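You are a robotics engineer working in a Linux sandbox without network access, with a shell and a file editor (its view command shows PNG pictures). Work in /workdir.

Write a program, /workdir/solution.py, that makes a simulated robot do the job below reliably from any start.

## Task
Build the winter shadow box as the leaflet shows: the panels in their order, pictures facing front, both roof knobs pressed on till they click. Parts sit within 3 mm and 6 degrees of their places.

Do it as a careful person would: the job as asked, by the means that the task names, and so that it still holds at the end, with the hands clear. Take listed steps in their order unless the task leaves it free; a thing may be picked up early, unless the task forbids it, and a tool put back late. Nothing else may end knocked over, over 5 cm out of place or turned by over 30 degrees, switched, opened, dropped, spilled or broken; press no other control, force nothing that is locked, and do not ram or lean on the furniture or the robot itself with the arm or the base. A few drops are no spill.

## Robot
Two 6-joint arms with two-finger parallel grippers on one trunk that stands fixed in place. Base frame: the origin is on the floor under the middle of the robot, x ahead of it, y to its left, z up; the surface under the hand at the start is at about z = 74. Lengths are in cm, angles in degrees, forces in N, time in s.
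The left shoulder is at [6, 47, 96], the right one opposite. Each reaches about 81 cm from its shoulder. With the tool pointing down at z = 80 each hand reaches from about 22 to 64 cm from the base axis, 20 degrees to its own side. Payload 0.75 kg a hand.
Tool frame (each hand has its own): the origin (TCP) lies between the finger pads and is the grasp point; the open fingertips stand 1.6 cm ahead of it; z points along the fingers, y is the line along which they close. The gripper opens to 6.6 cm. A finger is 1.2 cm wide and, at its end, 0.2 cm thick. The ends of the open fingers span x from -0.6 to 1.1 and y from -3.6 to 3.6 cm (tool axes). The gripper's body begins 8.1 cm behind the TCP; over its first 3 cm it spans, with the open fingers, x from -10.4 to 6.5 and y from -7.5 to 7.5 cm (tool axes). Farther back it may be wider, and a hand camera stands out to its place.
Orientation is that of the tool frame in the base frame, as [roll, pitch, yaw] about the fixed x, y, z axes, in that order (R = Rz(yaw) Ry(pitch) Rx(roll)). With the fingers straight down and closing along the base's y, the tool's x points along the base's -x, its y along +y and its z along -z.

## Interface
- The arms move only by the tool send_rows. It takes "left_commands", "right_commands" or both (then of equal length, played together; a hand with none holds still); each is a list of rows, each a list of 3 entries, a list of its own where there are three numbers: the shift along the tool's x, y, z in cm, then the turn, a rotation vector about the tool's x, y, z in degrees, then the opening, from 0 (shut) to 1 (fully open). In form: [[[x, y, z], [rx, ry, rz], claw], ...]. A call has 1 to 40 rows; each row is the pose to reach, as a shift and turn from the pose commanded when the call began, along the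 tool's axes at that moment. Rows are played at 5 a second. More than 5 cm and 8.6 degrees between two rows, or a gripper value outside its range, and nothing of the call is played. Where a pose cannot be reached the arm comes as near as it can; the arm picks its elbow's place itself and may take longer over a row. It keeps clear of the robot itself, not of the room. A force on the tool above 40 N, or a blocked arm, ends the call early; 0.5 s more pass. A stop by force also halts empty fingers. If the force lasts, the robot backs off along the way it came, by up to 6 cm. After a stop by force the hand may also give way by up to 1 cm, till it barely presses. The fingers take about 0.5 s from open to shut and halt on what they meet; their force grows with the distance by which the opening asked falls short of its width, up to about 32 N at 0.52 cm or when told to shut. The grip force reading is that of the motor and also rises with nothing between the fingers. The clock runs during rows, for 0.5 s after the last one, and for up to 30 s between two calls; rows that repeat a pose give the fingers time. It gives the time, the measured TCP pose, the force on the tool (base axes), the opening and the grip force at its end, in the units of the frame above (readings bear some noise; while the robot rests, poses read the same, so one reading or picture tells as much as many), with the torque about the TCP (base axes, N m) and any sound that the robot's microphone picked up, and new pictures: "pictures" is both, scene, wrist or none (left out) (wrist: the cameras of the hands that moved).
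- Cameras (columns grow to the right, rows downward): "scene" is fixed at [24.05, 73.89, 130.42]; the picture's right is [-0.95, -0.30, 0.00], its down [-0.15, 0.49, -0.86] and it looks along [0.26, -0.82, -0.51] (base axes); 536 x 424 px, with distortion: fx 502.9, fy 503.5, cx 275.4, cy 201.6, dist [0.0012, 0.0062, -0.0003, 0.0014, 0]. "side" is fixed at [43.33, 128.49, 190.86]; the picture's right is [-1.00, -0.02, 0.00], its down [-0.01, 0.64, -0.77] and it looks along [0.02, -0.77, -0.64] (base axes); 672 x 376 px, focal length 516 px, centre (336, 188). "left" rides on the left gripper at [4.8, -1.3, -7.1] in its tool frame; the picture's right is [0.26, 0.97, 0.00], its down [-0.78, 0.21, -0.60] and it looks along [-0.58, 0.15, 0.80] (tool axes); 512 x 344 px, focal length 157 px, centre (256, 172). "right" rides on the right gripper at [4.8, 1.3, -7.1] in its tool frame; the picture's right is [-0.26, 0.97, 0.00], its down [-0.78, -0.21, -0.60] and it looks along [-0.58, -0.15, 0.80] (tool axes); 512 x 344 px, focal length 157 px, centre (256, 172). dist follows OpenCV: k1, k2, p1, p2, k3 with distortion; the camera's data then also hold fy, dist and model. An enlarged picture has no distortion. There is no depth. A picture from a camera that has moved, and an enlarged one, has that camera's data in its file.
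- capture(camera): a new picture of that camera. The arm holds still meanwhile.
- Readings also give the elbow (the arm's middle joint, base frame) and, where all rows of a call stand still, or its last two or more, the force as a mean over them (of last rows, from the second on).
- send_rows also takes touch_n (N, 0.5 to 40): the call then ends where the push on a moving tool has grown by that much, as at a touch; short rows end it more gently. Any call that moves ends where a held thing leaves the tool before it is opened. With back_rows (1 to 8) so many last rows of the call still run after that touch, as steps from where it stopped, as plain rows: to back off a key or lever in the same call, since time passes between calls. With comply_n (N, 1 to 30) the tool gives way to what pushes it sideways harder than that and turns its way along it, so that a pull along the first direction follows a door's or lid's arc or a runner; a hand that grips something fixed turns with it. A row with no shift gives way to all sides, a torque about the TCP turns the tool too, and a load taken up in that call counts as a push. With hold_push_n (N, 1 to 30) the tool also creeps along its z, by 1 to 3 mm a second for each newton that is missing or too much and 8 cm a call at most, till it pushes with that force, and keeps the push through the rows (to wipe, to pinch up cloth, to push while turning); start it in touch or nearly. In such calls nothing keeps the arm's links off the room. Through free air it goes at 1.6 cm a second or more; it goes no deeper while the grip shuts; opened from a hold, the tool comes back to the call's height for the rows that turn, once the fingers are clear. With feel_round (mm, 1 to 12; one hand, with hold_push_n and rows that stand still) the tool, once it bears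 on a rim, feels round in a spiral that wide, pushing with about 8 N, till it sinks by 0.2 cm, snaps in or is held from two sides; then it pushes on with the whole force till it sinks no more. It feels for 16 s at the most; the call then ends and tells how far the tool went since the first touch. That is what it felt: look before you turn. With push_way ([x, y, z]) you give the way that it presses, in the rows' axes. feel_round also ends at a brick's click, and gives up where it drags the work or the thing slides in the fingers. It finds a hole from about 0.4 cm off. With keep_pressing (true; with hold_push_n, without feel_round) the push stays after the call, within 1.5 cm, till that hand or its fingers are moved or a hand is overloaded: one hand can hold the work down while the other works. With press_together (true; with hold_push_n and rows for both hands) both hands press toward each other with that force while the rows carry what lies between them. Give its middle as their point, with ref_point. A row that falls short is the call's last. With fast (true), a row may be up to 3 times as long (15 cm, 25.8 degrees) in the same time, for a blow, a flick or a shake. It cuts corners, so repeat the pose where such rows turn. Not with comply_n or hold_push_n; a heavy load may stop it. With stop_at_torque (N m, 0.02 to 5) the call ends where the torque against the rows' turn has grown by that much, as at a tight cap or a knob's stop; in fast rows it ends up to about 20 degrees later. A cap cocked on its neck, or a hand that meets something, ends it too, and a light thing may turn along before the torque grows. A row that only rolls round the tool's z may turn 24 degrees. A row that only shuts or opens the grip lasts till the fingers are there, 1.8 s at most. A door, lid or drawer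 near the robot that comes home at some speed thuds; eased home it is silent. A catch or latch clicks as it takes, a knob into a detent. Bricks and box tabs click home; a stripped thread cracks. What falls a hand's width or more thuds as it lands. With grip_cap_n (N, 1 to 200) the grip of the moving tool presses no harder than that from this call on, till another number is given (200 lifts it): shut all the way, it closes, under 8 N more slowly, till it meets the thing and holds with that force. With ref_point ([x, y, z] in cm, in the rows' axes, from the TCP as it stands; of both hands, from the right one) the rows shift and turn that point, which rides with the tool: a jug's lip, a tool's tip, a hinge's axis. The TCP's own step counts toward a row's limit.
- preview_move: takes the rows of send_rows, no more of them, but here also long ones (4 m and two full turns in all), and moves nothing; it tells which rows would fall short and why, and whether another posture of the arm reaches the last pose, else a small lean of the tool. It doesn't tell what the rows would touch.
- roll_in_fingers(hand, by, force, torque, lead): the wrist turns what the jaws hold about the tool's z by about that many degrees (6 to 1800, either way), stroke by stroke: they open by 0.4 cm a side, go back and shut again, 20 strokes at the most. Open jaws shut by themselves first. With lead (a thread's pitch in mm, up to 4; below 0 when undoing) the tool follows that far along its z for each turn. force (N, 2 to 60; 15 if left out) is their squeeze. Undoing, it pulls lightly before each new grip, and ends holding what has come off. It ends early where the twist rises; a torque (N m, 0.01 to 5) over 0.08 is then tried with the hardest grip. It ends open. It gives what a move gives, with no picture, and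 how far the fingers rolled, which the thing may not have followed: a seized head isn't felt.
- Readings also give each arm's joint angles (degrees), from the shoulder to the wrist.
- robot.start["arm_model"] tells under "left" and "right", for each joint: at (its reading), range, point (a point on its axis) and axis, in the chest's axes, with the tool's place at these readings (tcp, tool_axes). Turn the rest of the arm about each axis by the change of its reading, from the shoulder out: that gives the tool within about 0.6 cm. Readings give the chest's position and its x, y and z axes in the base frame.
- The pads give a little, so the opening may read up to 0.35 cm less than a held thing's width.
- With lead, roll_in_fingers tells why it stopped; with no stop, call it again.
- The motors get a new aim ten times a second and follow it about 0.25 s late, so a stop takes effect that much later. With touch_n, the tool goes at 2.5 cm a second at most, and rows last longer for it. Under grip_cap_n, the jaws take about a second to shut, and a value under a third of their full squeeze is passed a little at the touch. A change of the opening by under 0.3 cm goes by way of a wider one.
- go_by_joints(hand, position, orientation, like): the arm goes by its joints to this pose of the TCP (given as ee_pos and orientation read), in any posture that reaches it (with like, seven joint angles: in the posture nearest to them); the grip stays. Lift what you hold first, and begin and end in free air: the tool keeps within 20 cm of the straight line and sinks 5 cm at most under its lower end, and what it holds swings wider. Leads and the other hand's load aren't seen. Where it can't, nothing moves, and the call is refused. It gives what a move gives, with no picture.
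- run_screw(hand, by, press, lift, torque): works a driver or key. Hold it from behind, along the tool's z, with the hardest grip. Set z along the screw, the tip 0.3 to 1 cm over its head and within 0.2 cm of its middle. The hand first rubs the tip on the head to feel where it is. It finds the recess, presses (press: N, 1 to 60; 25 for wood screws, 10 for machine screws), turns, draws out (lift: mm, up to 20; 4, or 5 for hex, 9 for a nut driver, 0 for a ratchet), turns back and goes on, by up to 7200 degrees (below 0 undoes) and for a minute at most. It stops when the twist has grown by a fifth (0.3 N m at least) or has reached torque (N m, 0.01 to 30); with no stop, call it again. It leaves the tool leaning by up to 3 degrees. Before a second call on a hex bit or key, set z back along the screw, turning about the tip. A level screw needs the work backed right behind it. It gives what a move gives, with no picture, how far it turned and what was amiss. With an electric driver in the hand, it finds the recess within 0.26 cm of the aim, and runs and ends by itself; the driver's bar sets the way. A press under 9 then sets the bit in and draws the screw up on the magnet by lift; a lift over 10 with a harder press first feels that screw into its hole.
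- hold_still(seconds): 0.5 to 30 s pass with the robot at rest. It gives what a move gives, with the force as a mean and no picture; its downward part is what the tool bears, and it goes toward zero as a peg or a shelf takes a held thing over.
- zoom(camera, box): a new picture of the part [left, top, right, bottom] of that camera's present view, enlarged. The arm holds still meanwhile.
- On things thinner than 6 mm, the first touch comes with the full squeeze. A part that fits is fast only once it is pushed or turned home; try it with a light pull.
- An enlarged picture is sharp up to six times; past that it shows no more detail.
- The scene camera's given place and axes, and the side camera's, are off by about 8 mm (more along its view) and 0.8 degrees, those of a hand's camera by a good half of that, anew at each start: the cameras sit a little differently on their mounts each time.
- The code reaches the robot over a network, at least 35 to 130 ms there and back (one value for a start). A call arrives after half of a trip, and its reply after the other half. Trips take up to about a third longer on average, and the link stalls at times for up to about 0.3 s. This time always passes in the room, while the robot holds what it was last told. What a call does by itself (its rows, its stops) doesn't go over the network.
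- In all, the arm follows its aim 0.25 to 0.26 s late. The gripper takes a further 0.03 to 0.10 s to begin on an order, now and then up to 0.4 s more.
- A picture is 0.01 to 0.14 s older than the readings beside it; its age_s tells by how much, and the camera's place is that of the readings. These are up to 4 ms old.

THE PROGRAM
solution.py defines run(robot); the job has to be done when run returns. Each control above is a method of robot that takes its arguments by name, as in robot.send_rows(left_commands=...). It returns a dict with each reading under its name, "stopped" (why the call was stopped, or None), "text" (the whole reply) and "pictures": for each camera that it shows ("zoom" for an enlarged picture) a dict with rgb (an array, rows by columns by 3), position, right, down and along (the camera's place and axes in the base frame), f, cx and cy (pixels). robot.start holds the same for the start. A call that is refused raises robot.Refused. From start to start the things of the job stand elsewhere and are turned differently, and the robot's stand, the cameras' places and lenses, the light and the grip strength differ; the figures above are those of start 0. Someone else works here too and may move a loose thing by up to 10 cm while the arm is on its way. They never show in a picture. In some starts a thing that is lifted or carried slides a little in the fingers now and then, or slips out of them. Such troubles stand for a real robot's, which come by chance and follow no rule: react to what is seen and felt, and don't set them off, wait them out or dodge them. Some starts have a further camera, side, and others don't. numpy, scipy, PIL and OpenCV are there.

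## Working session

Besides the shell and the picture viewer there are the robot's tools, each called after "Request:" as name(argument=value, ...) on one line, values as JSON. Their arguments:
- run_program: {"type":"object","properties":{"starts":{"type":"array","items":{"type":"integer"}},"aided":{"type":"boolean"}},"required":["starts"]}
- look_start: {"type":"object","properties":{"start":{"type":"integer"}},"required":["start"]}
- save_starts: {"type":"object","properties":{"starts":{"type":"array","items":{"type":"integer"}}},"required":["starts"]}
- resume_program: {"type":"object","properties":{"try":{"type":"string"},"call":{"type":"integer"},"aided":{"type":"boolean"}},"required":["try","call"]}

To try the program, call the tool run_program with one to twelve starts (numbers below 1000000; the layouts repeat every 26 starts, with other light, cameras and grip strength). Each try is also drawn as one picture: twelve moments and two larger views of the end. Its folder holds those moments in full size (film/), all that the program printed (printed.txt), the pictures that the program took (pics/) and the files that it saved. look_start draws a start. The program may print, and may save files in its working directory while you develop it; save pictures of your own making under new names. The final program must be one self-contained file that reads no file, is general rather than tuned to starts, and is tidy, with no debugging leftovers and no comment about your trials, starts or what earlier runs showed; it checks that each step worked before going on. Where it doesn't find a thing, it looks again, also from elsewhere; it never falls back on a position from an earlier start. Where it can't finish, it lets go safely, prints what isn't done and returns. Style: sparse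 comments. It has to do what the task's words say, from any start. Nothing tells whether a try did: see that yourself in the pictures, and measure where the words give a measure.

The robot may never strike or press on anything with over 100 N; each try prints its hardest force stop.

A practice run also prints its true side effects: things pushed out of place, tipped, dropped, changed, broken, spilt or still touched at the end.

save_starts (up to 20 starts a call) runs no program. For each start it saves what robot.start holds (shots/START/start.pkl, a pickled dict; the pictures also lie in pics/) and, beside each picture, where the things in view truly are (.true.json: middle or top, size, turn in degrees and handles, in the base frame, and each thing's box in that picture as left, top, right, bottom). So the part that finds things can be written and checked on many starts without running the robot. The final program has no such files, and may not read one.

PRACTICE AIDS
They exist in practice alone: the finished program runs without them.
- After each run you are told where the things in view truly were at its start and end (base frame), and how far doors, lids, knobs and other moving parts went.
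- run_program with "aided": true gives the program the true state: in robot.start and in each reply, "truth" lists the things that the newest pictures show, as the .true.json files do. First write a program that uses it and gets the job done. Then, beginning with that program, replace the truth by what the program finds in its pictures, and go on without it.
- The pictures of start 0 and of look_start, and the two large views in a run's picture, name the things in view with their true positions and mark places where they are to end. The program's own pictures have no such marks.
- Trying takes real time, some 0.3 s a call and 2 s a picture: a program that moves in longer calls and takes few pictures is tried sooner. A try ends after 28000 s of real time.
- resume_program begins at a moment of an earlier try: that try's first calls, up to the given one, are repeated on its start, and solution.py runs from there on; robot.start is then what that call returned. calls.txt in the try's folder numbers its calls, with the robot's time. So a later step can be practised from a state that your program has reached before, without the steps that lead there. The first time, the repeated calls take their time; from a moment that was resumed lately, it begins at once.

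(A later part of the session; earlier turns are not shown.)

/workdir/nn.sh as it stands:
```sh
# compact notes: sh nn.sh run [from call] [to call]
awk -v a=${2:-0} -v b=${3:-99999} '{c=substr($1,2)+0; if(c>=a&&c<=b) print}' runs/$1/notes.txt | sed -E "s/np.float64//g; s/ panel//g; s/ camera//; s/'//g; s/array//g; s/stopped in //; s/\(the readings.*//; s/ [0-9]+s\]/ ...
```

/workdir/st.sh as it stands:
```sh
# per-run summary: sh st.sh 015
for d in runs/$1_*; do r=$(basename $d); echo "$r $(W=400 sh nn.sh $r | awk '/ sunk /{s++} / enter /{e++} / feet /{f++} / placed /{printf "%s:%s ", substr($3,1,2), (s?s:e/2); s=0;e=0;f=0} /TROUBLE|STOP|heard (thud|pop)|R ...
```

Request:
run_program(starts=[83,119,125,127,120,109,135,145,146,142,153,141], aided=true)

```text
start 83: the program ran to its end; ended at 1062 s after 571 calls; force stops 1, the hardest at 40 N; side effects: none; picture: runs/019_start83/film.png
truly, at the start (base frame, cm): grooved frame middle [49.8, -15.0, 81.3], turned 89.0 degrees; arch panel middle [59.8, 1.8, 79.6], turned -91.0 degrees; snowman panel middle [65.9, -32.7, 79.6], turned -91.0 degrees; fir panel middle [45.5, 2.0, 79.6], turned -91.0 degrees; cottage panel middle [52.1, -32.5, 79.6], turned -91.0 degrees; tower panel middle [66.5, 1.7, 79.6], turned -91.0 degrees; mountain panel middle [59.1, -32.6, 79.6], turned -91.0 degrees; sky panel middle [52.4, 1.9, 79.6], turned -91.0 degrees; roof board middle [55.9, -56.1, 75.6], turned 139.0 degrees; battery tea light middle [40.8, 17.8, 76.4], turned -60.0 degrees; battery tea light middle [68.6, -8.4, 76.4], turned 16.0 degrees; roof knob middle [45.8, -35.7, 75.6], turned -2.0 degrees; roof knob middle [43.7, -43.0, 75.6], turned 57.0 degrees; slotted kit board middle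 [55.3, -15.4, 75.1], turned -91.0 degrees
truly, at the end (base frame, cm): grooved frame middle [29.6, 1.0, 80.7], turned -89.0 degrees; arch panel middle [21.6, 0.8, 80.8], turned -89.0 degrees; snowman panel middle [23.3, 0.9, 80.8], turned -89.0 degrees; fir panel middle [25.2, 1.0, 80.8], turned -89.0 degrees; cottage panel middle [27.0, 1.0, 80.8], turned -89.0 degrees; tower panel middle [28.8, 1.0, 80.8], turned -89.0 degrees; mountain panel middle [30.6, 1.1, 80.8], turned -89.0 degrees; sky panel middle [32.3, 1.2, 80.8], turned -89.0 degrees; roof board middle [27.0, 0.9, 87.0], turned 91.0 degrees; battery tea light middle [35.9, 5.1, 77.6], turned 106.0 degrees; battery tea light middle [36.1, -2.8, 77.6], turned -120.0 degrees; roof knob middle [27.1, -6.2, 87.4], turned -121.0 degrees; roof knob middle [26.8, 8.0, 87.4], turned -100.0 degrees; slotted kit board middle [55.3, -15.4, 75.1], turned -91.0 degrees
The shadow box is built.
cpu 135 wall 1638

start 119: the program ran to its end; ended at 867 s after 487 calls; force stops 0; side effects: none; picture: runs/019_start119/film.png
truly, at the start (base frame, cm): grooved frame middle [44.0, -11.1, 81.1], turned -81.0 degrees; arch panel middle [64.7, 10.2, 79.6], turned -90.0 degrees; snowman panel middle [71.3, -24.2, 79.6], turned -90.0 degrees; fir panel middle [50.5, 10.2, 79.6], turned -90.0 degrees; cottage panel middle [57.5, -24.2, 79.6], turned -90.0 degrees; tower panel middle [71.5, 10.2, 79.6], turned -90.0 degrees; mountain panel middle [64.5, -24.2, 79.6], turned -90.0 degrees; sky panel middle [57.3, 10.2, 79.6], turned -90.0 degrees; roof board middle [58.3, -44.8, 75.7], turned 16.0 degrees; battery tea light middle [51.9, 20.6, 76.4], turned 19.0 degrees; battery tea light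 middle [63.2, 37.3, 75.8], turned -76.0 degrees; roof knob middle [50.4, -27.8, 75.6], turned -107.0 degrees; roof knob middle [49.9, -32.4, 75.6], turned 135.0 degrees; folded blue t-shirt middle [64.7, 70.1, 77.1], turned -89.0 degrees; folded blue t-shirt middle [65.7, 70.5, 75.0], turned -91.0 degrees; slotted kit board middle [60.5, -7.0, 75.1], turned -90.0 degrees
truly, at the end (base frame, cm): grooved frame middle [31.4, 0.3, 80.7], turned -90.0 degrees; arch panel middle [23.4, 0.4, 80.8], turned -90.0 degrees; snowman panel middle [25.2, 0.3, 80.8], turned -91.0 degrees; fir panel middle [27.0, 0.3, 80.8], turned -91.0 degrees; cottage panel middle [28.8, 0.4, 80.8], turned -90.0 degrees; tower panel middle [30.5, 0.4, 80.8], turned -90.0 degrees; mountain panel middle [32.4, 0.3, 80.8], turned -91.0 degrees; sky panel middle [34.2, 0.4, 80.8], turned -90.0 degrees; roof board middle [28.9, 0.2, 87.0], turned 90.0 degrees; battery tea light middle [37.8, 4.2, 77.6], turned -57.0 degrees; battery tea light middle [37.8, -3.7, 77.6], turned -136.0 degrees; roof knob middle [28.7, -6.8, 87.4], turned 132.0 degrees; roof knob middle [28.8, 7.4, 87.4], turned 34.0 degrees
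The shadow box is built.
cpu 115 wall 1354

start 125: the program ran to its end; ended at 907 s after 510 calls; force stops 0; side effects: none; picture: runs/019_start125/film.png
truly, at the start (base frame, cm): grooved frame middle [57.1, -2.0, 81.3], turned -90.0 degrees; arch panel middle [59.7, 15.2, 79.6], turned -90.0 degrees; snowman panel middle [66.3, -19.2, 79.6], turned -90.0 degrees; fir panel middle [45.5, 15.2, 79.6], turned -90.0 degrees; cottage panel middle [52.5, -19.2, 79.6], turned -90.0 degrees; tower panel middle [66.5, 15.2, 79.6], turned -90.0 degrees; mountain panel middle [59.5, -19.2, 79.6], turned -90.0 degrees; sky panel middle [52.3, 15.2, 79.6], turned -90.0 degrees; roof board middle [58.6, -38.2, 75.7], turned -103.0 degrees; battery tea light middle [35.5, -2.9, 75.8], turned 141.0 degrees; battery tea light middle [34.7, 5.3, 75.8], turned 14.0 degrees; roof knob middle [45.0, -21.0, 75.6], turned 90.0 degrees; roof knob middle [45.0, -29.0, 75.6], turned 90.0 degrees; slotted kit board middle [55.5, -2.0, 75.1], turned -90.0 degrees
truly, at the end (base frame, cm): grooved frame middle [29.8, -0.2, 80.7], turned -89.0 degrees; arch panel middle [21.8, -0.4, 80.8], turned -89.0 degrees; snowman panel middle [23.6, -0.4, 80.8], turned -89.0 degrees; fir panel middle [25.4, -0.3, 80.8], turned -89.0 degrees; cottage panel middle [27.2, -0.4, 80.8], turned -89.0 degrees; tower panel middle [29.0, -0.2, 80.8], turned -89.0 degrees; mountain panel middle [30.8, -0.3, 80.8], turned -89.0 degrees; sky panel middle [32.6, -0.2, 80.8], turned -89.0 degrees; roof board middle [27.1, -0.3, 87.0], turned 91.0 degrees; battery tea light middle [36.2, 4.0, 77.6], turned -112.0 degrees; battery tea light middle [36.3, -4.1, 77.6], turned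 -93.0 degrees; roof knob middle [27.3, -7.4, 87.4], turned -30.0 degrees; roof knob middle [27.0, 6.8, 87.4], turned -15.0 degrees
The shadow box is built.
cpu 127 wall 1404

start 127: the program ran to its end; ended at 1004 s after 521 calls; force stops 0; side effects: none; picture: runs/019_start127/film.png
truly, at the start (base frame, cm): grooved frame middle [39.2, -6.7, 81.1], turned 94.0 degrees; arch panel middle [64.0, 12.8, 79.6], turned -89.0 degrees; snowman panel middle [71.3, -21.5, 79.6], turned -89.0 degrees; fir panel middle [49.8, 12.5, 79.6], turned -89.0 degrees; cottage panel middle [57.5, -21.8, 79.6], turned -89.0 degrees; tower panel middle [70.8, 12.9, 79.6], turned -89.0 degrees; mountain panel middle [64.5, -21.6, 79.6], turned -89.0 degrees; sky panel middle [56.6, 12.6, 79.6], turned -89.0 degrees; roof board middle [57.2, -43.5, 75.7], turned 159.0 degrees; battery tea light middle [52.0, 30.5, 76.4], turned 4.0 degrees; battery tea light middle [71.9, 29.5, 76.4], turned -24.0 degrees; roof knob middle [51.0, -22.5, 75.6], turned 178.0 degrees; roof knob middle [50.2, -31.7, 75.6], turned 91.0 degrees; folded blue t-shirt middle [64.7, 70.0, 77.1], turned -89.0 degrees; folded blue t-shirt middle [65.7, 70.4, 75.0], turned -91.0 degrees; slotted kit board middle [60.2, -4.5, 75.1], turned -89.0 degrees
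truly, at the end (base frame, cm): grooved frame middle [31.3, 0.2, 80.7], turned -90.0 degrees; arch panel middle [23.3, 0.0, 80.8], turned -90.0 degrees; snowman panel middle [25.1, 0.1, 80.8], turned -89.0 degrees; fir panel middle [26.9, 0.2, 80.8], turned -90.0 degrees; cottage panel middle [28.7, 0.1, 80.8], turned -90.0 degrees; tower panel middle [30.5, 0.1, 80.8], turned -90.0 degrees; mountain panel middle [32.3, 0.2, 80.8], turned -90.0 degrees; sky panel middle [34.1, 0.2, 80.8], turned -90.0 degrees; roof board middle [28.6, 0.1, 87.0], turned -90.0 degrees; battery tea light middle [37.8, 4.1, 77.6], turned -11.0 degrees; battery tea light middle [37.8, -3.8, 77.6], turned -99.0 degrees; roof knob middle [28.7, -7.0, 87.4], turned 59.0 degrees; roof knob middle [28.6, 7.2, 87.4], turned -29.0 degrees
The shadow box is built.
cpu 144 wall 1571

start 120: the program ran to its end; ended at 905 s after 503 calls; force stops 0; side effects: none; picture: runs/019_start120/film.png
truly, at the start (base frame, cm): grooved frame middle [45.3, -11.4, 81.1], turned 99.0 degrees; arch panel middle [64.7, 10.2, 79.6], turned -90.0 degrees; snowman panel middle [71.3, -24.2, 79.6], turned -90.0 degrees; fir panel middle [50.5, 10.2, 79.6], turned -90.0 degrees; cottage panel middle [57.5, -24.2, 79.6], turned -90.0 degrees; tower panel middle [71.5, 10.2, 79.6], turned -90.0 degrees; mountain panel middle [64.5, -24.2, 79.6], turned -90.0 degrees; sky panel middle [57.3, 10.2, 79.6], turned -90.0 degrees; roof board middle [64.8, -44.8, 75.7], turned -80.0 degrees; battery tea light middle [55.2, 34.0, 75.8], turned 120.0 degrees; battery tea light middle [47.9, 32.6, 76.2], turned -122.0 degrees; roof knob middle [50.0, -26.0, 75.6], turned 90.0 degrees;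 roof knob middle [50.0, -34.0, 75.6], turned 90.0 degrees; slotted kit board middle [60.5, -7.0, 75.1], turned -90.0 degrees
truly, at the end (base frame, cm): grooved frame middle [30.8, 0.0, 80.7], turned -89.0 degrees; arch panel middle [22.8, -0.1, 80.8], turned -89.0 degrees; snowman panel middle [24.6, -0.3, 80.8], turned -88.0 degrees; fir panel middle [26.4, -0.1, 80.8], turned -89.0 degrees; cottage panel middle [28.2, -0.1, 80.8], turned -89.0 degrees; tower panel middle [30.0, -0.1, 80.8], turned -89.0 degrees; mountain panel middle [31.8, 0.0, 80.8], turned -89.0 degrees; sky panel middle [33.6, 0.0, 80.8], turned -89.0 degrees; roof board middle [28.1, -0.1, 87.0], turned 91.0 degrees; battery tea light middle [37.4, -3.8, 77.6], turned -42.0 degrees; battery tea light middle [37.2, 4.1, 77.6], turned 29.0 degrees; roof knob middle [28.4, -7.2, 87.4], turned -29.0 degrees; roof knob middle [28.0, 7.0, 87.4], turned -61.0 degrees
The shadow box is built.
cpu 119 wall 1405

start 109: the program ran to its end; ended at 901 s after 498 calls; force stops 1, the hardest at 40 N; side effects: none; picture: runs/019_start109/film.png
truly, at the start (base frame, cm): grooved frame middle [49.8, -15.0, 81.3], turned 89.0 degrees; arch panel middle [59.8, 1.8, 79.6], turned -91.0 degrees; snowman panel middle [65.9, -32.7, 79.6], turned -91.0 degrees; fir panel middle [45.5, 2.0, 79.6], turned -91.0 degrees; cottage panel middle [52.1, -32.5, 79.6], turned -91.0 degrees; tower panel middle [66.5, 1.7, 79.6], turned -91.0 degrees; mountain panel middle [59.1, -32.6, 79.6], turned -91.0 degrees; sky panel middle [52.4, 1.9, 79.6], turned -91.0 degrees; roof board middle [55.9, -56.1, 75.6], turned 139.0 degrees; battery tea light middle [40.8, 17.8, 76.4], turned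 -60.0 degrees; battery tea light middle [68.6, -8.4, 76.4], turned 16.0 degrees; roof knob middle [45.8, -35.7, 75.6], turned -2.0 degrees; roof knob middle [43.7, -43.0, 75.6], turned 57.0 degrees; slotted kit board middle [55.3, -15.4, 75.1], turned -91.0 degrees
truly, at the end (base frame, cm): grooved frame middle [29.0, 0.0, 80.7], turned -88.0 degrees; arch panel middle [21.0, -0.3, 80.8], turned -88.0 degrees; snowman panel middle [22.9, -0.1, 80.8], turned -88.0 degrees; fir panel middle [24.6, -0.1, 80.8], turned -88.0 degrees; cottage panel middle [26.4, -0.1, 80.8], turned -88.0 degrees; tower panel middle [28.3, 0.0, 80.8], turned -88.0 degrees; mountain panel middle [30.1, -0.1, 80.8], turned -88.0 degrees; sky panel middle [31.9, 0.0, 80.8], turned -88.0 degrees; roof board middle [26.4, -0.2, 87.0], turned -88.0 degrees; battery tea light middle [35.3, 4.1, 77.6], turned 106.0 degrees; battery tea light middle [35.7, -3.8, 77.6], turned -89.0 degrees; roof knob middle [26.2, 7.0, 87.4], turned -106.0 degrees; roof knob middle [26.6, -7.2, 87.4], turned 178.0 degrees; slotted kit board middle [55.2, -15.4, 75.1], turned -91.0 degrees
The shadow box is built.
cpu 115 wall 1398

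start 135: the program ran to its end; ended at 922 s after 484 calls; force stops 0; side effects: none; picture: runs/019_start135/film.png
truly, at the start (base frame, cm): grooved frame middle [49.8, -15.0, 81.3], turned 89.0 degrees; arch panel middle [59.8, 1.8, 79.6], turned -91.0 degrees; snowman panel middle [65.9, -32.7, 79.6], turned -91.0 degrees; fir panel middle [45.5, 2.0, 79.6], turned -91.0 degrees; cottage panel middle [52.1, -32.5, 79.6], turned -91.0 degrees; tower panel middle [66.5, 1.7, 79.6], turned -91.0 degrees; mountain panel middle [59.1, -32.6, 79.6], turned -91.0 degrees; sky panel middle [52.4, 1.9, 79.6], turned -91.0 degrees; roof board middle [55.9, -56.1, 75.6], turned 139.0 degrees; battery tea light middle [40.8, 17.8, 76.4], turned -60.0 degrees; battery tea light middle [68.6, -8.4, 76.4], turned 16.0 degrees; roof knob middle [45.8, -35.7, 75.6], turned -2.0 degrees; roof knob middle [43.7, -43.0, 75.6], turned 57.0 degrees; slotted kit board middle [55.3, -15.4, 75.1], turned -91.0 degrees
truly, at the end (base frame, cm): grooved frame middle [29.2, 0.2, 80.7], turned -89.0 degrees; arch panel middle [21.2, 0.1, 80.8], turned -89.0 degrees; snowman panel middle [23.0, 0.2, 80.8], turned -89.0 degrees; fir panel middle [24.8, 0.2, 80.8], turned -89.0 degrees; cottage panel middle [26.6, 0.2, 80.8], turned -89.0 degrees; tower panel middle [28.4, 0.3, 80.8], turned -89.0 degrees; mountain panel middle [30.2, 0.2, 80.8], turned -89.0 degrees; sky panel middle [32.0, 0.3, 80.8], turned -89.0 degrees; roof board middle [26.6, 0.2, 87.0], turned 91.0 degrees; battery tea light middle [35.7, 4.3, 77.6], turned 105.0 degrees; battery tea light middle [35.8, -3.6, 77.6], turned -89.0 degrees; roof knob middle [26.7, -6.9, 87.4], turned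 -120.0 degrees; roof knob middle [26.5, 7.3, 87.4], turned -93.0 degrees; slotted kit board middle [55.3, -15.4, 75.1], turned -91.0 degrees
The shadow box is built.
cpu 117 wall 1414

start 145: the program ran to its end; ended at 921 s after 497 calls; force stops 0; side effects: none; picture: runs/019_start145/film.png
truly, at the start (base frame, cm): grooved frame middle [44.0, -11.1, 81.1], turned -81.0 degrees; arch panel middle [64.7, 10.2, 79.6], turned -90.0 degrees; snowman panel middle [71.3, -24.2, 79.6], turned -90.0 degrees; fir panel middle [50.5, 10.2, 79.6], turned -90.0 degrees; cottage panel middle [57.5, -24.2, 79.6], turned -90.0 degrees; tower panel middle [71.5, 10.2, 79.6], turned -90.0 degrees; mountain panel middle [64.5, -24.2, 79.6], turned -90.0 degrees; sky panel middle [57.3, 10.2, 79.6], turned -90.0 degrees; roof board middle [58.3, -44.8, 75.7], turned 16.0 degrees; battery tea light middle [51.9, 20.6, 76.4], turned 19.0 degrees; battery tea light middle [63.2, 37.2, 75.8], turned -76.0 degrees; roof knob middle [50.4, -27.8, 75.6], turned -107.0 degrees; roof knob middle [49.9, -32.4, 75.6], turned 135.0 degrees; folded blue t-shirt middle [64.7, 70.0, 77.1], turned -89.0 degrees; folded blue t-shirt middle [65.7, 70.4, 75.0], turned -91.0 degrees; slotted kit board middle [60.5, -7.0, 75.1], turned -90.0 degrees
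truly, at the end (base frame, cm): grooved frame middle [31.4, 0.2, 80.7], turned -90.0 degrees; arch panel middle [23.4, 0.3, 80.8], turned -90.0 degrees; snowman panel middle [25.2, 0.3, 80.8], turned -90.0 degrees; fir panel middle [27.0, 0.2, 80.8], turned -90.0 degrees; cottage panel middle [28.8, 0.2, 80.8], turned -90.0 degrees; tower panel middle [30.6, 0.2, 80.8], turned -90.0 degrees; mountain panel middle [32.4, 0.1, 80.8], turned -90.0 degrees; sky panel middle [34.2, 0.3, 80.8], turned -90.0 degrees; roof board middle [28.7, 0.2, 87.0], turned 90.0 degrees; battery tea light middle [37.9, 4.2, 77.6], turned -57.0 degrees; battery tea light middle [37.8, -3.8, 77.6], turned -136.0 degrees; roof knob middle [28.8, 7.3, 87.4], turned 147.0 degrees; roof knob middle [28.8, -6.9, 87.4], turned 16.0 degrees
The shadow box is built.
cpu 115 wall 1397

start 146: the program ran to its end; ended at 942 s after 519 calls; force stops 0; side effects: none; picture: runs/019_start146/film.png
truly, at the start (base frame, cm): grooved frame middle [45.3, -11.4, 81.1], turned 99.0 degrees; arch panel middle [64.7, 10.2, 79.6], turned -90.0 degrees; snowman panel middle [71.3, -24.2, 79.6], turned -90.0 degrees; fir panel middle [50.5, 10.2, 79.6], turned -90.0 degrees; cottage panel middle [57.5, -24.2, 79.6], turned -90.0 degrees; tower panel middle [71.5, 10.2, 79.6], turned -90.0 degrees; mountain panel middle [64.5, -24.2, 79.6], turned -90.0 degrees; sky panel middle [57.3, 10.2, 79.6], turned -90.0 degrees; roof board middle [64.8, -44.8, 75.7], turned -80.0 degrees; battery tea light middle [55.2, 34.0, 75.8], turned 120.0 degrees; battery tea light middle [47.9, 32.7, 76.2], turned -122.0 degrees; roof knob middle [50.0, -26.0, 75.6], turned 90.0 degrees;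 roof knob middle [50.0, -34.0, 75.6], turned 90.0 degrees; slotted kit board middle [60.5, -7.0, 75.1], turned -90.0 degrees
truly, at the end (base frame, cm): grooved frame middle [31.1, 0.1, 80.7], turned -88.0 degrees; arch panel middle [23.1, -0.1, 80.8], turned -88.0 degrees; snowman panel middle [24.9, -0.1, 80.8], turned -88.0 degrees; fir panel middle [26.7, -0.1, 80.8], turned -88.0 degrees; cottage panel middle [28.5, -0.1, 80.8], turned -88.0 degrees; tower panel middle [30.3, -0.1, 80.8], turned -88.0 degrees; mountain panel middle [32.1, 0.0, 80.8], turned -88.0 degrees; sky panel middle [33.9, 0.1, 80.8], turned -88.0 degrees; roof board middle [28.5, -0.1, 87.0], turned 91.0 degrees; battery tea light middle [37.7, -3.8, 77.6], turned -44.0 degrees; battery tea light middle [37.4, 4.2, 77.6], turned 29.0 degrees; roof knob middle [28.3, 7.1, 87.4], turned -29.0 degrees; roof knob middle [28.7, -7.1, 87.4], turned -29.0 degrees
The shadow box is built.
cpu 120 wall 1490

start 142: the program ran to its end; ended at 919 s after 505 calls; force stops 0; side effects: none; picture: runs/019_start142/film.png
truly, at the start (base frame, cm): grooved frame middle [57.1, -7.1, 81.3], turned -91.0 degrees; arch panel middle [60.0, 10.1, 79.6], turned -91.0 degrees; snowman panel middle [66.1, -24.4, 79.6], turned -91.0 degrees; fir panel middle [45.8, 10.3, 79.6], turned -91.0 degrees; cottage panel middle [52.3, -24.2, 79.6], turned -91.0 degrees; tower panel middle [66.8, 10.0, 79.6], turned -91.0 degrees; mountain panel middle [59.3, -24.3, 79.6], turned -91.0 degrees; sky panel middle [52.6, 10.2, 79.6], turned -91.0 degrees; roof board middle [63.0, -46.8, 75.7], turned 53.0 degrees; battery tea light middle [48.4, 30.8, 76.4], turned -174.0 degrees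; battery tea light middle [67.7, 25.2, 76.4], turned 166.0 degrees; roof knob middle [45.0, -27.2, 75.6], turned -169.0 degrees; roof knob middle [44.6, -33.9, 75.6], turned 89.0 degrees; folded blue t-shirt middle [59.7, 70.0, 77.1], turned -89.0 degrees; folded blue t-shirt middle [60.7, 70.4, 75.0], turned -91.0 degrees; slotted kit board middle [55.5, -7.0, 75.1], turned -91.0 degrees
truly, at the end (base frame, cm): grooved frame middle [29.9, -0.3, 80.7], turned -90.0 degrees; arch panel middle [21.9, -0.3, 80.8], turned -90.0 degrees; snowman panel middle [23.7, -0.3, 80.8], turned -89.0 degrees; fir panel middle [25.5, -0.3, 80.8], turned -90.0 degrees; cottage panel middle [27.3, -0.3, 80.8], turned -90.0 degrees; tower panel middle [29.1, -0.3, 80.8], turned -90.0 degrees; mountain panel middle [30.9, -0.3, 80.8], turned -90.0 degrees; sky panel middle [32.7, -0.2, 80.8], turned -90.0 degrees; roof board middle [27.3, -0.4, 87.0], turned 90.0 degrees; battery tea light middle [36.5, 3.7, 77.6], turned 173.0 degrees; battery tea light middle [36.4, -4.3, 77.6], turned 72.0 degrees; roof knob middle [27.3, -7.4, 87.4], turned 64.0 degrees; roof knob middle [27.3, 6.8, 87.4], turned -62.0 degrees
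The shadow box is built.
cpu 118 wall 1467

start 153: the program ran to its end; ended at 1011 s after 544 calls; force stops 0; side effects: none; picture: runs/019_start153/film.png
truly, at the start (base frame, cm): grooved frame middle [39.2, -6.7, 81.1], turned 94.0 degrees; arch panel middle [64.0, 12.8, 79.6], turned -89.0 degrees; snowman panel middle [71.3, -21.5, 79.6], turned -89.0 degrees; fir panel middle [49.8, 12.5, 79.6], turned -89.0 degrees; cottage panel middle [57.5, -21.8, 79.6], turned -89.0 degrees; tower panel middle [70.8, 12.9, 79.6], turned -89.0 degrees; mountain panel middle [64.5, -21.6, 79.6], turned -89.0 degrees; sky panel middle [56.6, 12.6, 79.6], turned -89.0 degrees; roof board middle [57.2, -43.5, 75.7], turned 159.0 degrees; battery tea light middle [52.0, 30.5, 76.4], turned 4.0 degrees; battery tea light middle [71.9, 29.5, 76.4], turned -24.0 degrees; roof knob middle [51.0, -22.5, 75.6], turned 178.0 degrees; roof knob middle [50.2, -31.7, 75.6], turned 91.0 degrees; slotted kit board middle [60.2, -4.5, 75.1], turned -89.0 degrees; folded blue t-shirt middle [64.7, 70.0, 77.1], turned -89.0 degrees; folded blue t-shirt middle [65.7, 70.4, 75.0], turned -91.0 degrees
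truly, at the end (base frame, cm): grooved frame middle [30.6, 0.5, 80.7], turned -89.0 degrees; arch panel middle [22.6, 0.4, 80.8], turned -89.0 degrees; snowman panel middle [24.4, 0.4, 80.8], turned -89.0 degrees; fir panel middle [26.2, 0.5, 80.8], turned -89.0 degrees; cottage panel middle [28.0, 0.3, 80.8], turned -89.0 degrees; tower panel middle [29.8, 0.5, 80.8], turned -89.0 degrees; mountain panel middle [31.6, 0.5, 80.8], turned -89.0 degrees; sky panel middle [33.4, 0.6, 80.8], turned -89.0 degrees; roof board middle [27.9, 0.4, 87.0], turned 91.0 degrees; battery tea light middle [37.0, 4.6, 77.6], turned -10.0 degrees; battery tea light middle [37.2, -3.4, 77.6], turned -141.0 degrees; roof knob middle [27.8, 7.5, 87.4], turned -15.0 degrees; roof knob middle [28.2, -6.7, 87.4], turned -28.0 degrees
The shadow box is built.
cpu 146 wall 1527

start 141: the program ran to its end; ended at 1028 s after 564 calls; force stops 2, the hardest at 40 N; side effects: none; picture: runs/019_start141/film.png
truly, at the start (base frame, cm): grooved frame middle [61.9, -7.2, 81.3], turned -84.0 degrees; arch panel middle [59.7, 10.2, 79.6], turned -90.0 degrees; snowman panel middle [66.3, -24.2, 79.6], turned -90.0 degrees; fir panel middle [45.5, 10.2, 79.6], turned -90.0 degrees; cottage panel middle [52.5, -24.2, 79.6], turned -90.0 degrees; tower panel middle [66.5, 10.2, 79.6], turned -90.0 degrees; mountain panel middle [59.5, -24.2, 79.6], turned -90.0 degrees; sky panel middle [52.3, 10.2, 79.6], turned -90.0 degrees; roof board middle [68.7, -45.4, 75.7], turned 85.0 degrees; battery tea light middle [41.2, -4.5, 76.4], turned -89.0 degrees; battery tea light middle [30.0, 4.7, 75.8], turned -38.0 degrees; roof knob middle [44.9, -27.1, 75.6], turned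 86.0 degrees; roof knob middle [45.0, -34.0, 75.6], turned 90.0 degrees; slotted kit board middle [55.5, -7.0, 75.1], turned -90.0 degrees
truly, at the end (base frame, cm): grooved frame middle [29.7, 0.2, 80.7], turned -90.0 degrees; arch panel middle [21.8, 0.1, 80.8], turned -90.0 degrees; snowman panel middle [23.6, 0.1, 80.8], turned -90.0 degrees; fir panel middle [25.4, 0.1, 80.8], turned -90.0 degrees; cottage panel middle [27.1, 0.1, 80.8], turned -90.0 degrees; tower panel middle [28.9, 0.1, 80.8], turned -90.0 degrees; mountain panel middle [30.8, 0.1, 80.8], turned -90.0 degrees; sky panel middle [32.5, 0.1, 80.8], turned -90.0 degrees; roof board middle [27.2, 0.3, 87.0], turned 90.0 degrees; battery tea light middle [36.3, 4.2, 77.6], turned 16.0 degrees; battery tea light middle [36.2, -3.9, 77.6], turned -144.0 degrees; roof knob middle [27.1, -6.9, 87.4], turned -35.0 degrees; roof knob middle [27.1, 7.3, 87.4], turned -65.0 degrees
The shadow box is built.
cpu 130 wall 1561
```

```bash
cd /workdir && cp -r src bak/src_019 && sh st.sh 019
```

```text
019_start109 te:1 te:1 sk:1 mo:1 [219 STOP row 4 left hand : the force on the tool] to:1 co:1 fi:1 sn:1 ar:1 ro:1 kn:1 kn:1 
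019_start119 te:1 te:1 sk:1 mo:1 to:1 co:1 fi:1 sn:1 ar:1 ro:1 kn:1 kn:1 
019_start120 te:1 te:1 [156 TROUBLE the sky does not slide down its groo] sk:2 mo:1 to:1 co:1 fi:1 sn:1 ar:1 ro:1 kn:1 kn:1 
019_start125 te:1 te:1 sk:1 mo:1 to:1 co:1 fi:1 sn:1 ar:1 ro:1 kn:1 kn:1 
019_start127 te:3 te:1 sk:1 mo:1 to:1 co:1 fi:1 sn:1 ar:1 ro:1 kn:1 kn:1 
019_start135 te:1 te:1 sk:1 mo:1 to:1 co:1 fi:1 sn:1 ar:1 ro:1 kn:1 kn:1 
019_start141 [83 STOP row 3 right hand : the force on the tool] [84 STOP row 5 right hand : the force on the tool] te:1 te:1 sk:1 mo:1 to:1 co:1 fi:1 sn:1 ar:1 ro:1 kn:1 kn:1 
019_start142 te:2 te:1 sk:1 mo:1 to:1 co:1 fi:1 sn:1 ar:1 ro:1 kn:1 kn:1 
019_start145 te:1 te:1 sk:1 mo:1 to:1 co:1 fi:1 sn:1 ar:1 ro:1 kn:1 kn:1 
019_start146 te:1 te:1 sk:1 mo:1 to:1 co:1 [294 TROUBLE the fir does not slide down its groo] fi:2 sn:1 ar:1 ro:1 kn:1 kn:1 
019_start153 te:1 te:1 [167 TROUBLE the sky does not slide down its groo] sk:2 mo:1 to:1 co:1 fi:1 sn:1 ar:1 ro:1 kn:1 kn:1 
019_start83 te:1 [101 TROUBLE the tea light is not where it was] te:1 [188 TROUBLE the sky does not slide down its groo] sk:2 mo:1 to:1 co:1 fi:1 [368 TROUBLE the snowman cannot be gripped as pla] sn:1 [420 STOP row 4 right hand : the force on the too] ar:1 ro:1 kn:1 kn:1 
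```

```bash
cd /workdir && cat src/b_shapes.py
```

```text
# ---------------------------------------------------------------- shapes (cm)

STEP, OUTLINE, GAP, LINE = range(4)

# ln(red / green), ln(blue / green), the tolerance of each, and the range of brightness
COLOURS = {
    "wood": (0.21, -0.38, 0.16, 0.16, 25, 300), "brass": (0.22, -0.75, 0.3, 0.5, 25, 300), "mat": (0.0, 0.01, 0.16, 0.16, 10, 190),
    "finger": (0.05, -0.05, 0.4, 0.4, 0, 105), "wax": (0.05, -0.09, 0.13, 0.15, 70, 300), "flame": (0.3, -0.75, 0.22, 0.28, 55, 300),
    "knob": (0.85, -0.08, 0.2, 0.42, 20, 300), "sky": (-0.28, 0.45, 0.14, 0.14, 10, 190), "mountain": (0.25, 0.29, 0.13, 0.13, 10, 210),
    "tower": (-0.5, -0.06, 0.14, 0.14, 10, 210), "cottage": (0.85, -0.02, 0.2, 0.2, 10, 210), "fir": (-0.33, -0.33, 0.14, 0.14, 10, 190),
    "snowman": (0.05, -0.08, 0.12, 0.12, 70, 300), "arch": (0.24, -0.72, 0.13, 0.13, 30, 300),
}
PAINTS, PALETTE = list(COLOURS), np.array(list(COLOURS.values()), np.float32)
PANELS = ["sky", "mountain", "tower", "cottage", "fir", "snowman", "arch"]
TAWNY, PALE = np.isin(PAINTS, ("wood", "brass")), np.isin(PAINTS, ("wax", "snowman"))


def likeness(rgb, paint):
    """From 0 to 1: how well colours agree with a paint, in any light."""
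    r0, b0, dr, db, low, high = np.moveaxis(PALETTE[paint], -1, 0)
    log = np.log(rgb + 4)
    r, b, grey = log[..., 0] - log[..., 1], log[..., 2] - log[..., 1], rgb.mean(-1)
    vivid = np.clip((r * r0 + b * b0) / (r0 * r0 + b0 * b0), 0.65, 1.5)
    miss = ((r - vivid * r0) / dr) ** 2 + ((b - vivid * b0) / db) ** 2
    return np.clip(np.minimum(grey - low, high - grey) / 30 + 1, 0, 1) / (1 + miss * miss)


class Shape:
    """A thing's edges, to be matched in pictures, and its convex solids."""

    def __init__(self, convex=False, blur=0.03):
        self.edges, self.solids, self.corners = [], [], []
        self.convex, self.blur = convex, blur

    def edge(self, a, b, n1, n2, paint, kind=STEP, out=None):
        out = np.add(n1, n2) if out is None else out
        self.edges.append(np.r_[a, b, n1, n2, out, PAINTS.index(paint), kind])

    def solid(self, lo, hi):
        self.hull([(x, y, z) for x in (lo[0], hi[0]) for y in (lo[1], hi[1]) for z in (lo[2], hi[2])])

    def hull(self, pts):
        """A solid from eight corners, ordered as those of a box."""
        pts, planes = np.array(pts, float), []
        for i, j, k in ((0, 1, 2), (4, 5, 6), (0, 1, 4), (2, 3, 6), (0, 2, 4), (1, 3, 5)):
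            n = unit(np.cross(pts[j] - pts[i], pts[k] - pts[i]))
            n *= np.sign(n @ (pts[i] - pts.mean(0)))
            planes.append(np.r_[n, -(pts @ n).max()])
        self.solids.append(planes)
        self.corners.append(pts)

    def column(self, r, height):
        for a in np.arange(4) * 45:
            self.hull(np.array([(x, y, z) for x in (-r, r) for y in (-0.4 * r, 0.4 * r) for z in (0, height)]) @ rot(Z, a))

    def box(self, lo, hi, paint, radius=0.0, foot=True, kind=STEP):
        lo, hi, E = np.minimum(lo, hi), np.maximum(lo, hi), np.eye(3)
        self.solid(lo + 0.3 * radius, hi - 0.3 * radius)
        mid, half = (lo + hi) / 2, (hi - lo) / 2 - radius
        turns = np.radians(np.linspace(0, 90, 4 if radius else 2))
        for i, j, k in ((0, 1, 2), (1, 2, 0), (2, 0, 1)):
            for u in (E[j], -E[j]):
                for v in (E[k], -E[k]):
                    if not foot and (u + v)[2] < 0:
                        continue
                    fan = [u * math.cos(t) + v * math.sin(t) for t in turns]
                    for n1, n2 in zip(fan, fan[1:]):
                        c = mid + half * (u + v) + radius * unit(n1 + n2)
                        self.edge(c - half * E[i], c + half * E[i], n1, n2, paint, OUTLINE if radius else kind)

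    def lathe(self, x, y, profile, paint, n=32):
        """An upright round body from its (radius, height) profile, foot first."""
        def at(a, r, z):
            return np.array([x + r * math.cos(a), y + r * math.sin(a), z])

        d = np.diff(profile, axis=0)
        slopes = [(0, -1)] + [tuple(unit((dz, -dr))) for dr, dz in d] + [(0, 1)]
        h = math.pi / n
        for a in np.arange(n) * 2 * h:
            for i, (r, z) in enumerate(profile):
                n1, n2 = (at(a, *s) - (x, y, 0) for s in slopes[i:i + 2])
                self.edge(at(a - h, r, z), at(a + h, r, z), n1, n2, paint, OUTLINE)
                if i + 1 < len(profile):
                    n1, n2 = (at(a + s, *slopes[i + 1]) - (x, y, 0) for s in (-h, h))
                    self.edge(at(a, r, z), at(a, *profile[i + 1]), n1, n2, paint, OUTLINE)

    def circle(self, x, y, z, r, paint, kind, inward=False, n=32):
        for a in np.arange(n) * 2 * math.pi / n:
            u, t = np.array([math.cos(a), math.sin(a), 0]), np.array([-math.sin(a), math.cos(a), 0])
            c, out = np.array([x, y, z]) + r * u, -u if inward else u
            e = t * r * math.pi / n
            self.edge(c - e, c + e, Z, Z if kind == GAP else out, paint, kind, out)

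    def done(self):
        self.edges = np.array(self.edges).reshape(-1, 17)
        self.solids, self.corners = np.array(self.solids), np.array(self.corners)
        self.skin = np.concatenate([skin(c) for c in self.corners])
        return self


def skin(corners, spacing=0.8):
    """Points all over a solid given by its eight corners."""
    counts = [int(np.linalg.norm(corners[i] - corners[0]) / spacing) + 2 for i in (4, 2, 1)]
    u = np.stack(np.meshgrid(*(np.linspace(0, 1, n) for n in counts)), -1).reshape(-1, 3)
    u = u[((u == 0) | (u == 1)).any(1)]
    w = np.stack([1 - u, u], -1)
    return np.einsum("na,nb,nc,abcd->nd", w[:, 0], w[:, 1], w[:, 2], corners.reshape(2, 2, 2, 3))


def domed(r, z0, z1, rim):
    t = np.radians(np.linspace(0, 90, 5))
    return [(r, z0)] + list(zip(r - rim + rim * np.cos(t), z1 - rim + rim * np.sin(t)))


# The frame's y runs from its front to its back; every thing's z starts at its underside.
FLOOR, WALL_TOP, RING_TOP, PEG_TOP, MAT_TOP = 1.8, 11.9, 2.28, 13.52, 0.6
GROOVES = -2.6 + 1.8 * np.arange(3, -4, -1)
RINGS, PEGS = [(-4, 6.5), (4, 6.5)], [(-7.1, -2.6), (7.1, -2.6)]
SLOTS = [(-17.2, y) for y in (-10, -3, 4, 11)] + [(17.2, y) for y in (-3, 4, 11)]
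ROOF_THICK, HANDLE_TOP, KNOB_TOP, PANEL_TOP = 0.45, 2.29, 1.95, 10.0


def frame_shape():
    s, top, slit, flare = Shape(), WALL_TOP, 0.165, 0.465
    s.box((-8, -9.2, 0.18), (8, 9.2, FLOOR), "wood", 0.19)
    for k in (1, -1):
        rib, wall, n = 5.9 * k, 6.5 * k, -k * X
        s.box((wall, -9, FLOOR), (7.7 * k, 3.8, top), "wood", foot=False)
        s.edges = [e for e in s.edges if not np.allclose((e[0], e[3]), wall)]
        s.solid((rib, -8.9, FLOOR), (wall, 3.7, top - 0.5))
        for y in GROOVES:
            for d in (1, -1):
                slope = unit(Z - d * Y)
                s.edge((rib, y + d * slit, FLOOR), (rib, y + d * slit, top - 0.5), n, n, "wood", GAP, -d * Y)
                s.edge((rib, y + d * flare, top), (wall, y + d * flare, top), Z, slope, "wood")
                s.edge((rib, y + d * slit, top - 0.5), (rib, y + d * flare, top), n, slope, "wood")
            s.edge((wall, y - flare, top), (wall, y + flare, top), Z, n, "wood")
        for y0, y1 in zip(GROOVES[1:], GROOVES):
            s.edge((rib, y0 + flare, top), (rib, y1 - flare, top), Z, n, "wood")
        for x, facing in ((rib, n), (7.7 * k, -n)):
            s.edge((x, -9, FLOOR), (x, 3.8, FLOOR), facing, facing, "wood", STEP, -Z)
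        for y, facing in ((-9, -Y), (3.8, Y)):
            s.edge((rib, y, FLOOR), (rib, y, top - 0.5), n, facing, "wood")
    for x, y in PEGS:
        s.lathe(x, y, [(0.3, top), (0.3, PEG_TOP - 0.2), (0.17, PEG_TOP)], "wood", 16)
        s.circle(x, y, PEG_TOP, 0.17, "wood", STEP, n=8)
        s.solid((x - 0.2, y - 0.2, top), (x + 0.2, y + 0.2, PEG_TOP - 0.1))
    for x, y in RINGS:
        s.circle(x, y, RING_TOP, 2.26, "brass", STEP)
        s.circle(x, y, RING_TOP, 1.91, "brass", STEP, True)
    return s.done()


def board_shape():
    s = Shape()
    s.box((-38.5, -15, -MAT_TOP), (38.5, 15, 0), "mat", kind=OUTLINE)
    s.solids, s.corners = [], []
    for x, y in SLOTS:
        for d in (1, -1):
            s.box((x - RAIL[0], y + d * RAIL[1], 0), (x + RAIL[0], y + d * RAIL[2], RAIL[3]), "wood", 0.1, foot=False)
    for x in np.arange(-37.5, 38):
        s.edge((x, -14, 0), (x, 14, 0), Z, Z, "mat", LINE, X)
    for y in range(-14, 15):
        s.edge((-37.5, y, 0), (37.5, y, 0), Z, Z, "mat", LINE, Y)
    return s.done()


RAIL = (5, 0.22, 1.02, 1.6)


def panel_shape(paint):
    s = Shape(convex=True)
    s.box((-6.4, -0.15, 0), (6.4, 0.15, PANEL_TOP), paint, kind=OUTLINE)
    return s.done()


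def roof_shape():
    s = Shape()
    s.box((-8, -6.6, 0), (8, 6.6, ROOF_THICK), "wood")
    s.box((-2.8, -0.75, ROOF_THICK), (2.8, 0.75, HANDLE_TOP), "wood", 0.3, foot=False)
    for x, _ in PEGS:
        s.circle(x, 0, ROOF_THICK, 0.37, "wood", GAP, True, 16)
    return s.done()


def light_shape():
    s = Shape(convex=True)
    s.lathe(0, 0, [(1.85, 0), (1.85, 1.66)], "wax")
    s.lathe(0, 0, [(0.36, 1.96), (0.43, 2.36), (0.39, 2.76), (0.23, 3.26), (0.08, 3.56)], "flame", 12)
    s.column(1.85, 1.66)
    s.solid((-0.3, -0.3, 1.66), (0.3, 0.3, 3.6))
    return s.done()


def knob_shape():
    s = Shape(convex=True)
    s.lathe(0, 0, domed(0.9, 0, KNOB_TOP, 0.6), "knob")
    s.column(0.9, KNOB_TOP - 0.1)
    return s.done()


@functools.lru_cache(None)
def gripper_shape(gap, side):
    s = Shape(blur=0.2)
    sections = [(1.6, -0.1, 0.9, 0, 0.25), (-2.4, -1.55, 1.9, 0.3, 1.95), (-4.6, -2.4, 3.1, 0.45, 2.55), (-8.1, -2.7, 2.6, 0.55, 2.7)]
    for k in (1, -1):
        for pair in zip(sections, sections[1:]):
            s.hull([(p[i], k * (gap / 2 + p[j]), p[0]) for i in (1, 2) for j in (3, 4) for p in pair])
        tip, heel, back = (np.array([x, k * (gap / 2 + y), 1.6]) for x, y in ((0.9, 0), (-0.07, 0), (0.9, 0.23)))
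        s.edge(back, back + 2.2 * np.array([0.21, 0.434 * k, -1]), X, -X, "finger", OUTLINE, X + k * Y + Z)
        s.edge(tip, heel, X, -X, "finger", OUTLINE, 0.3 * Z - k * Y)
        s.edge(heel, heel + 4 * np.array([-0.362, 0.1 * k, -1]), X, -X, "finger", OUTLINE, -k * Y)
    s.solid((-2.5, -7.6, -10.4), (2.5, 7.6, -8.1))
    s.solid((2.5, -1.3 * side - 1.3, -9.8), (6.8, -1.3 * side + 1.3, -7.2))
    s.solid((-11, -2.3, -15.2), (-3, 2.3, -10.7))
    s.solid((-3.7, -3.3, -23), (3.3, 3.3, -10.4))
    return s.done()
```

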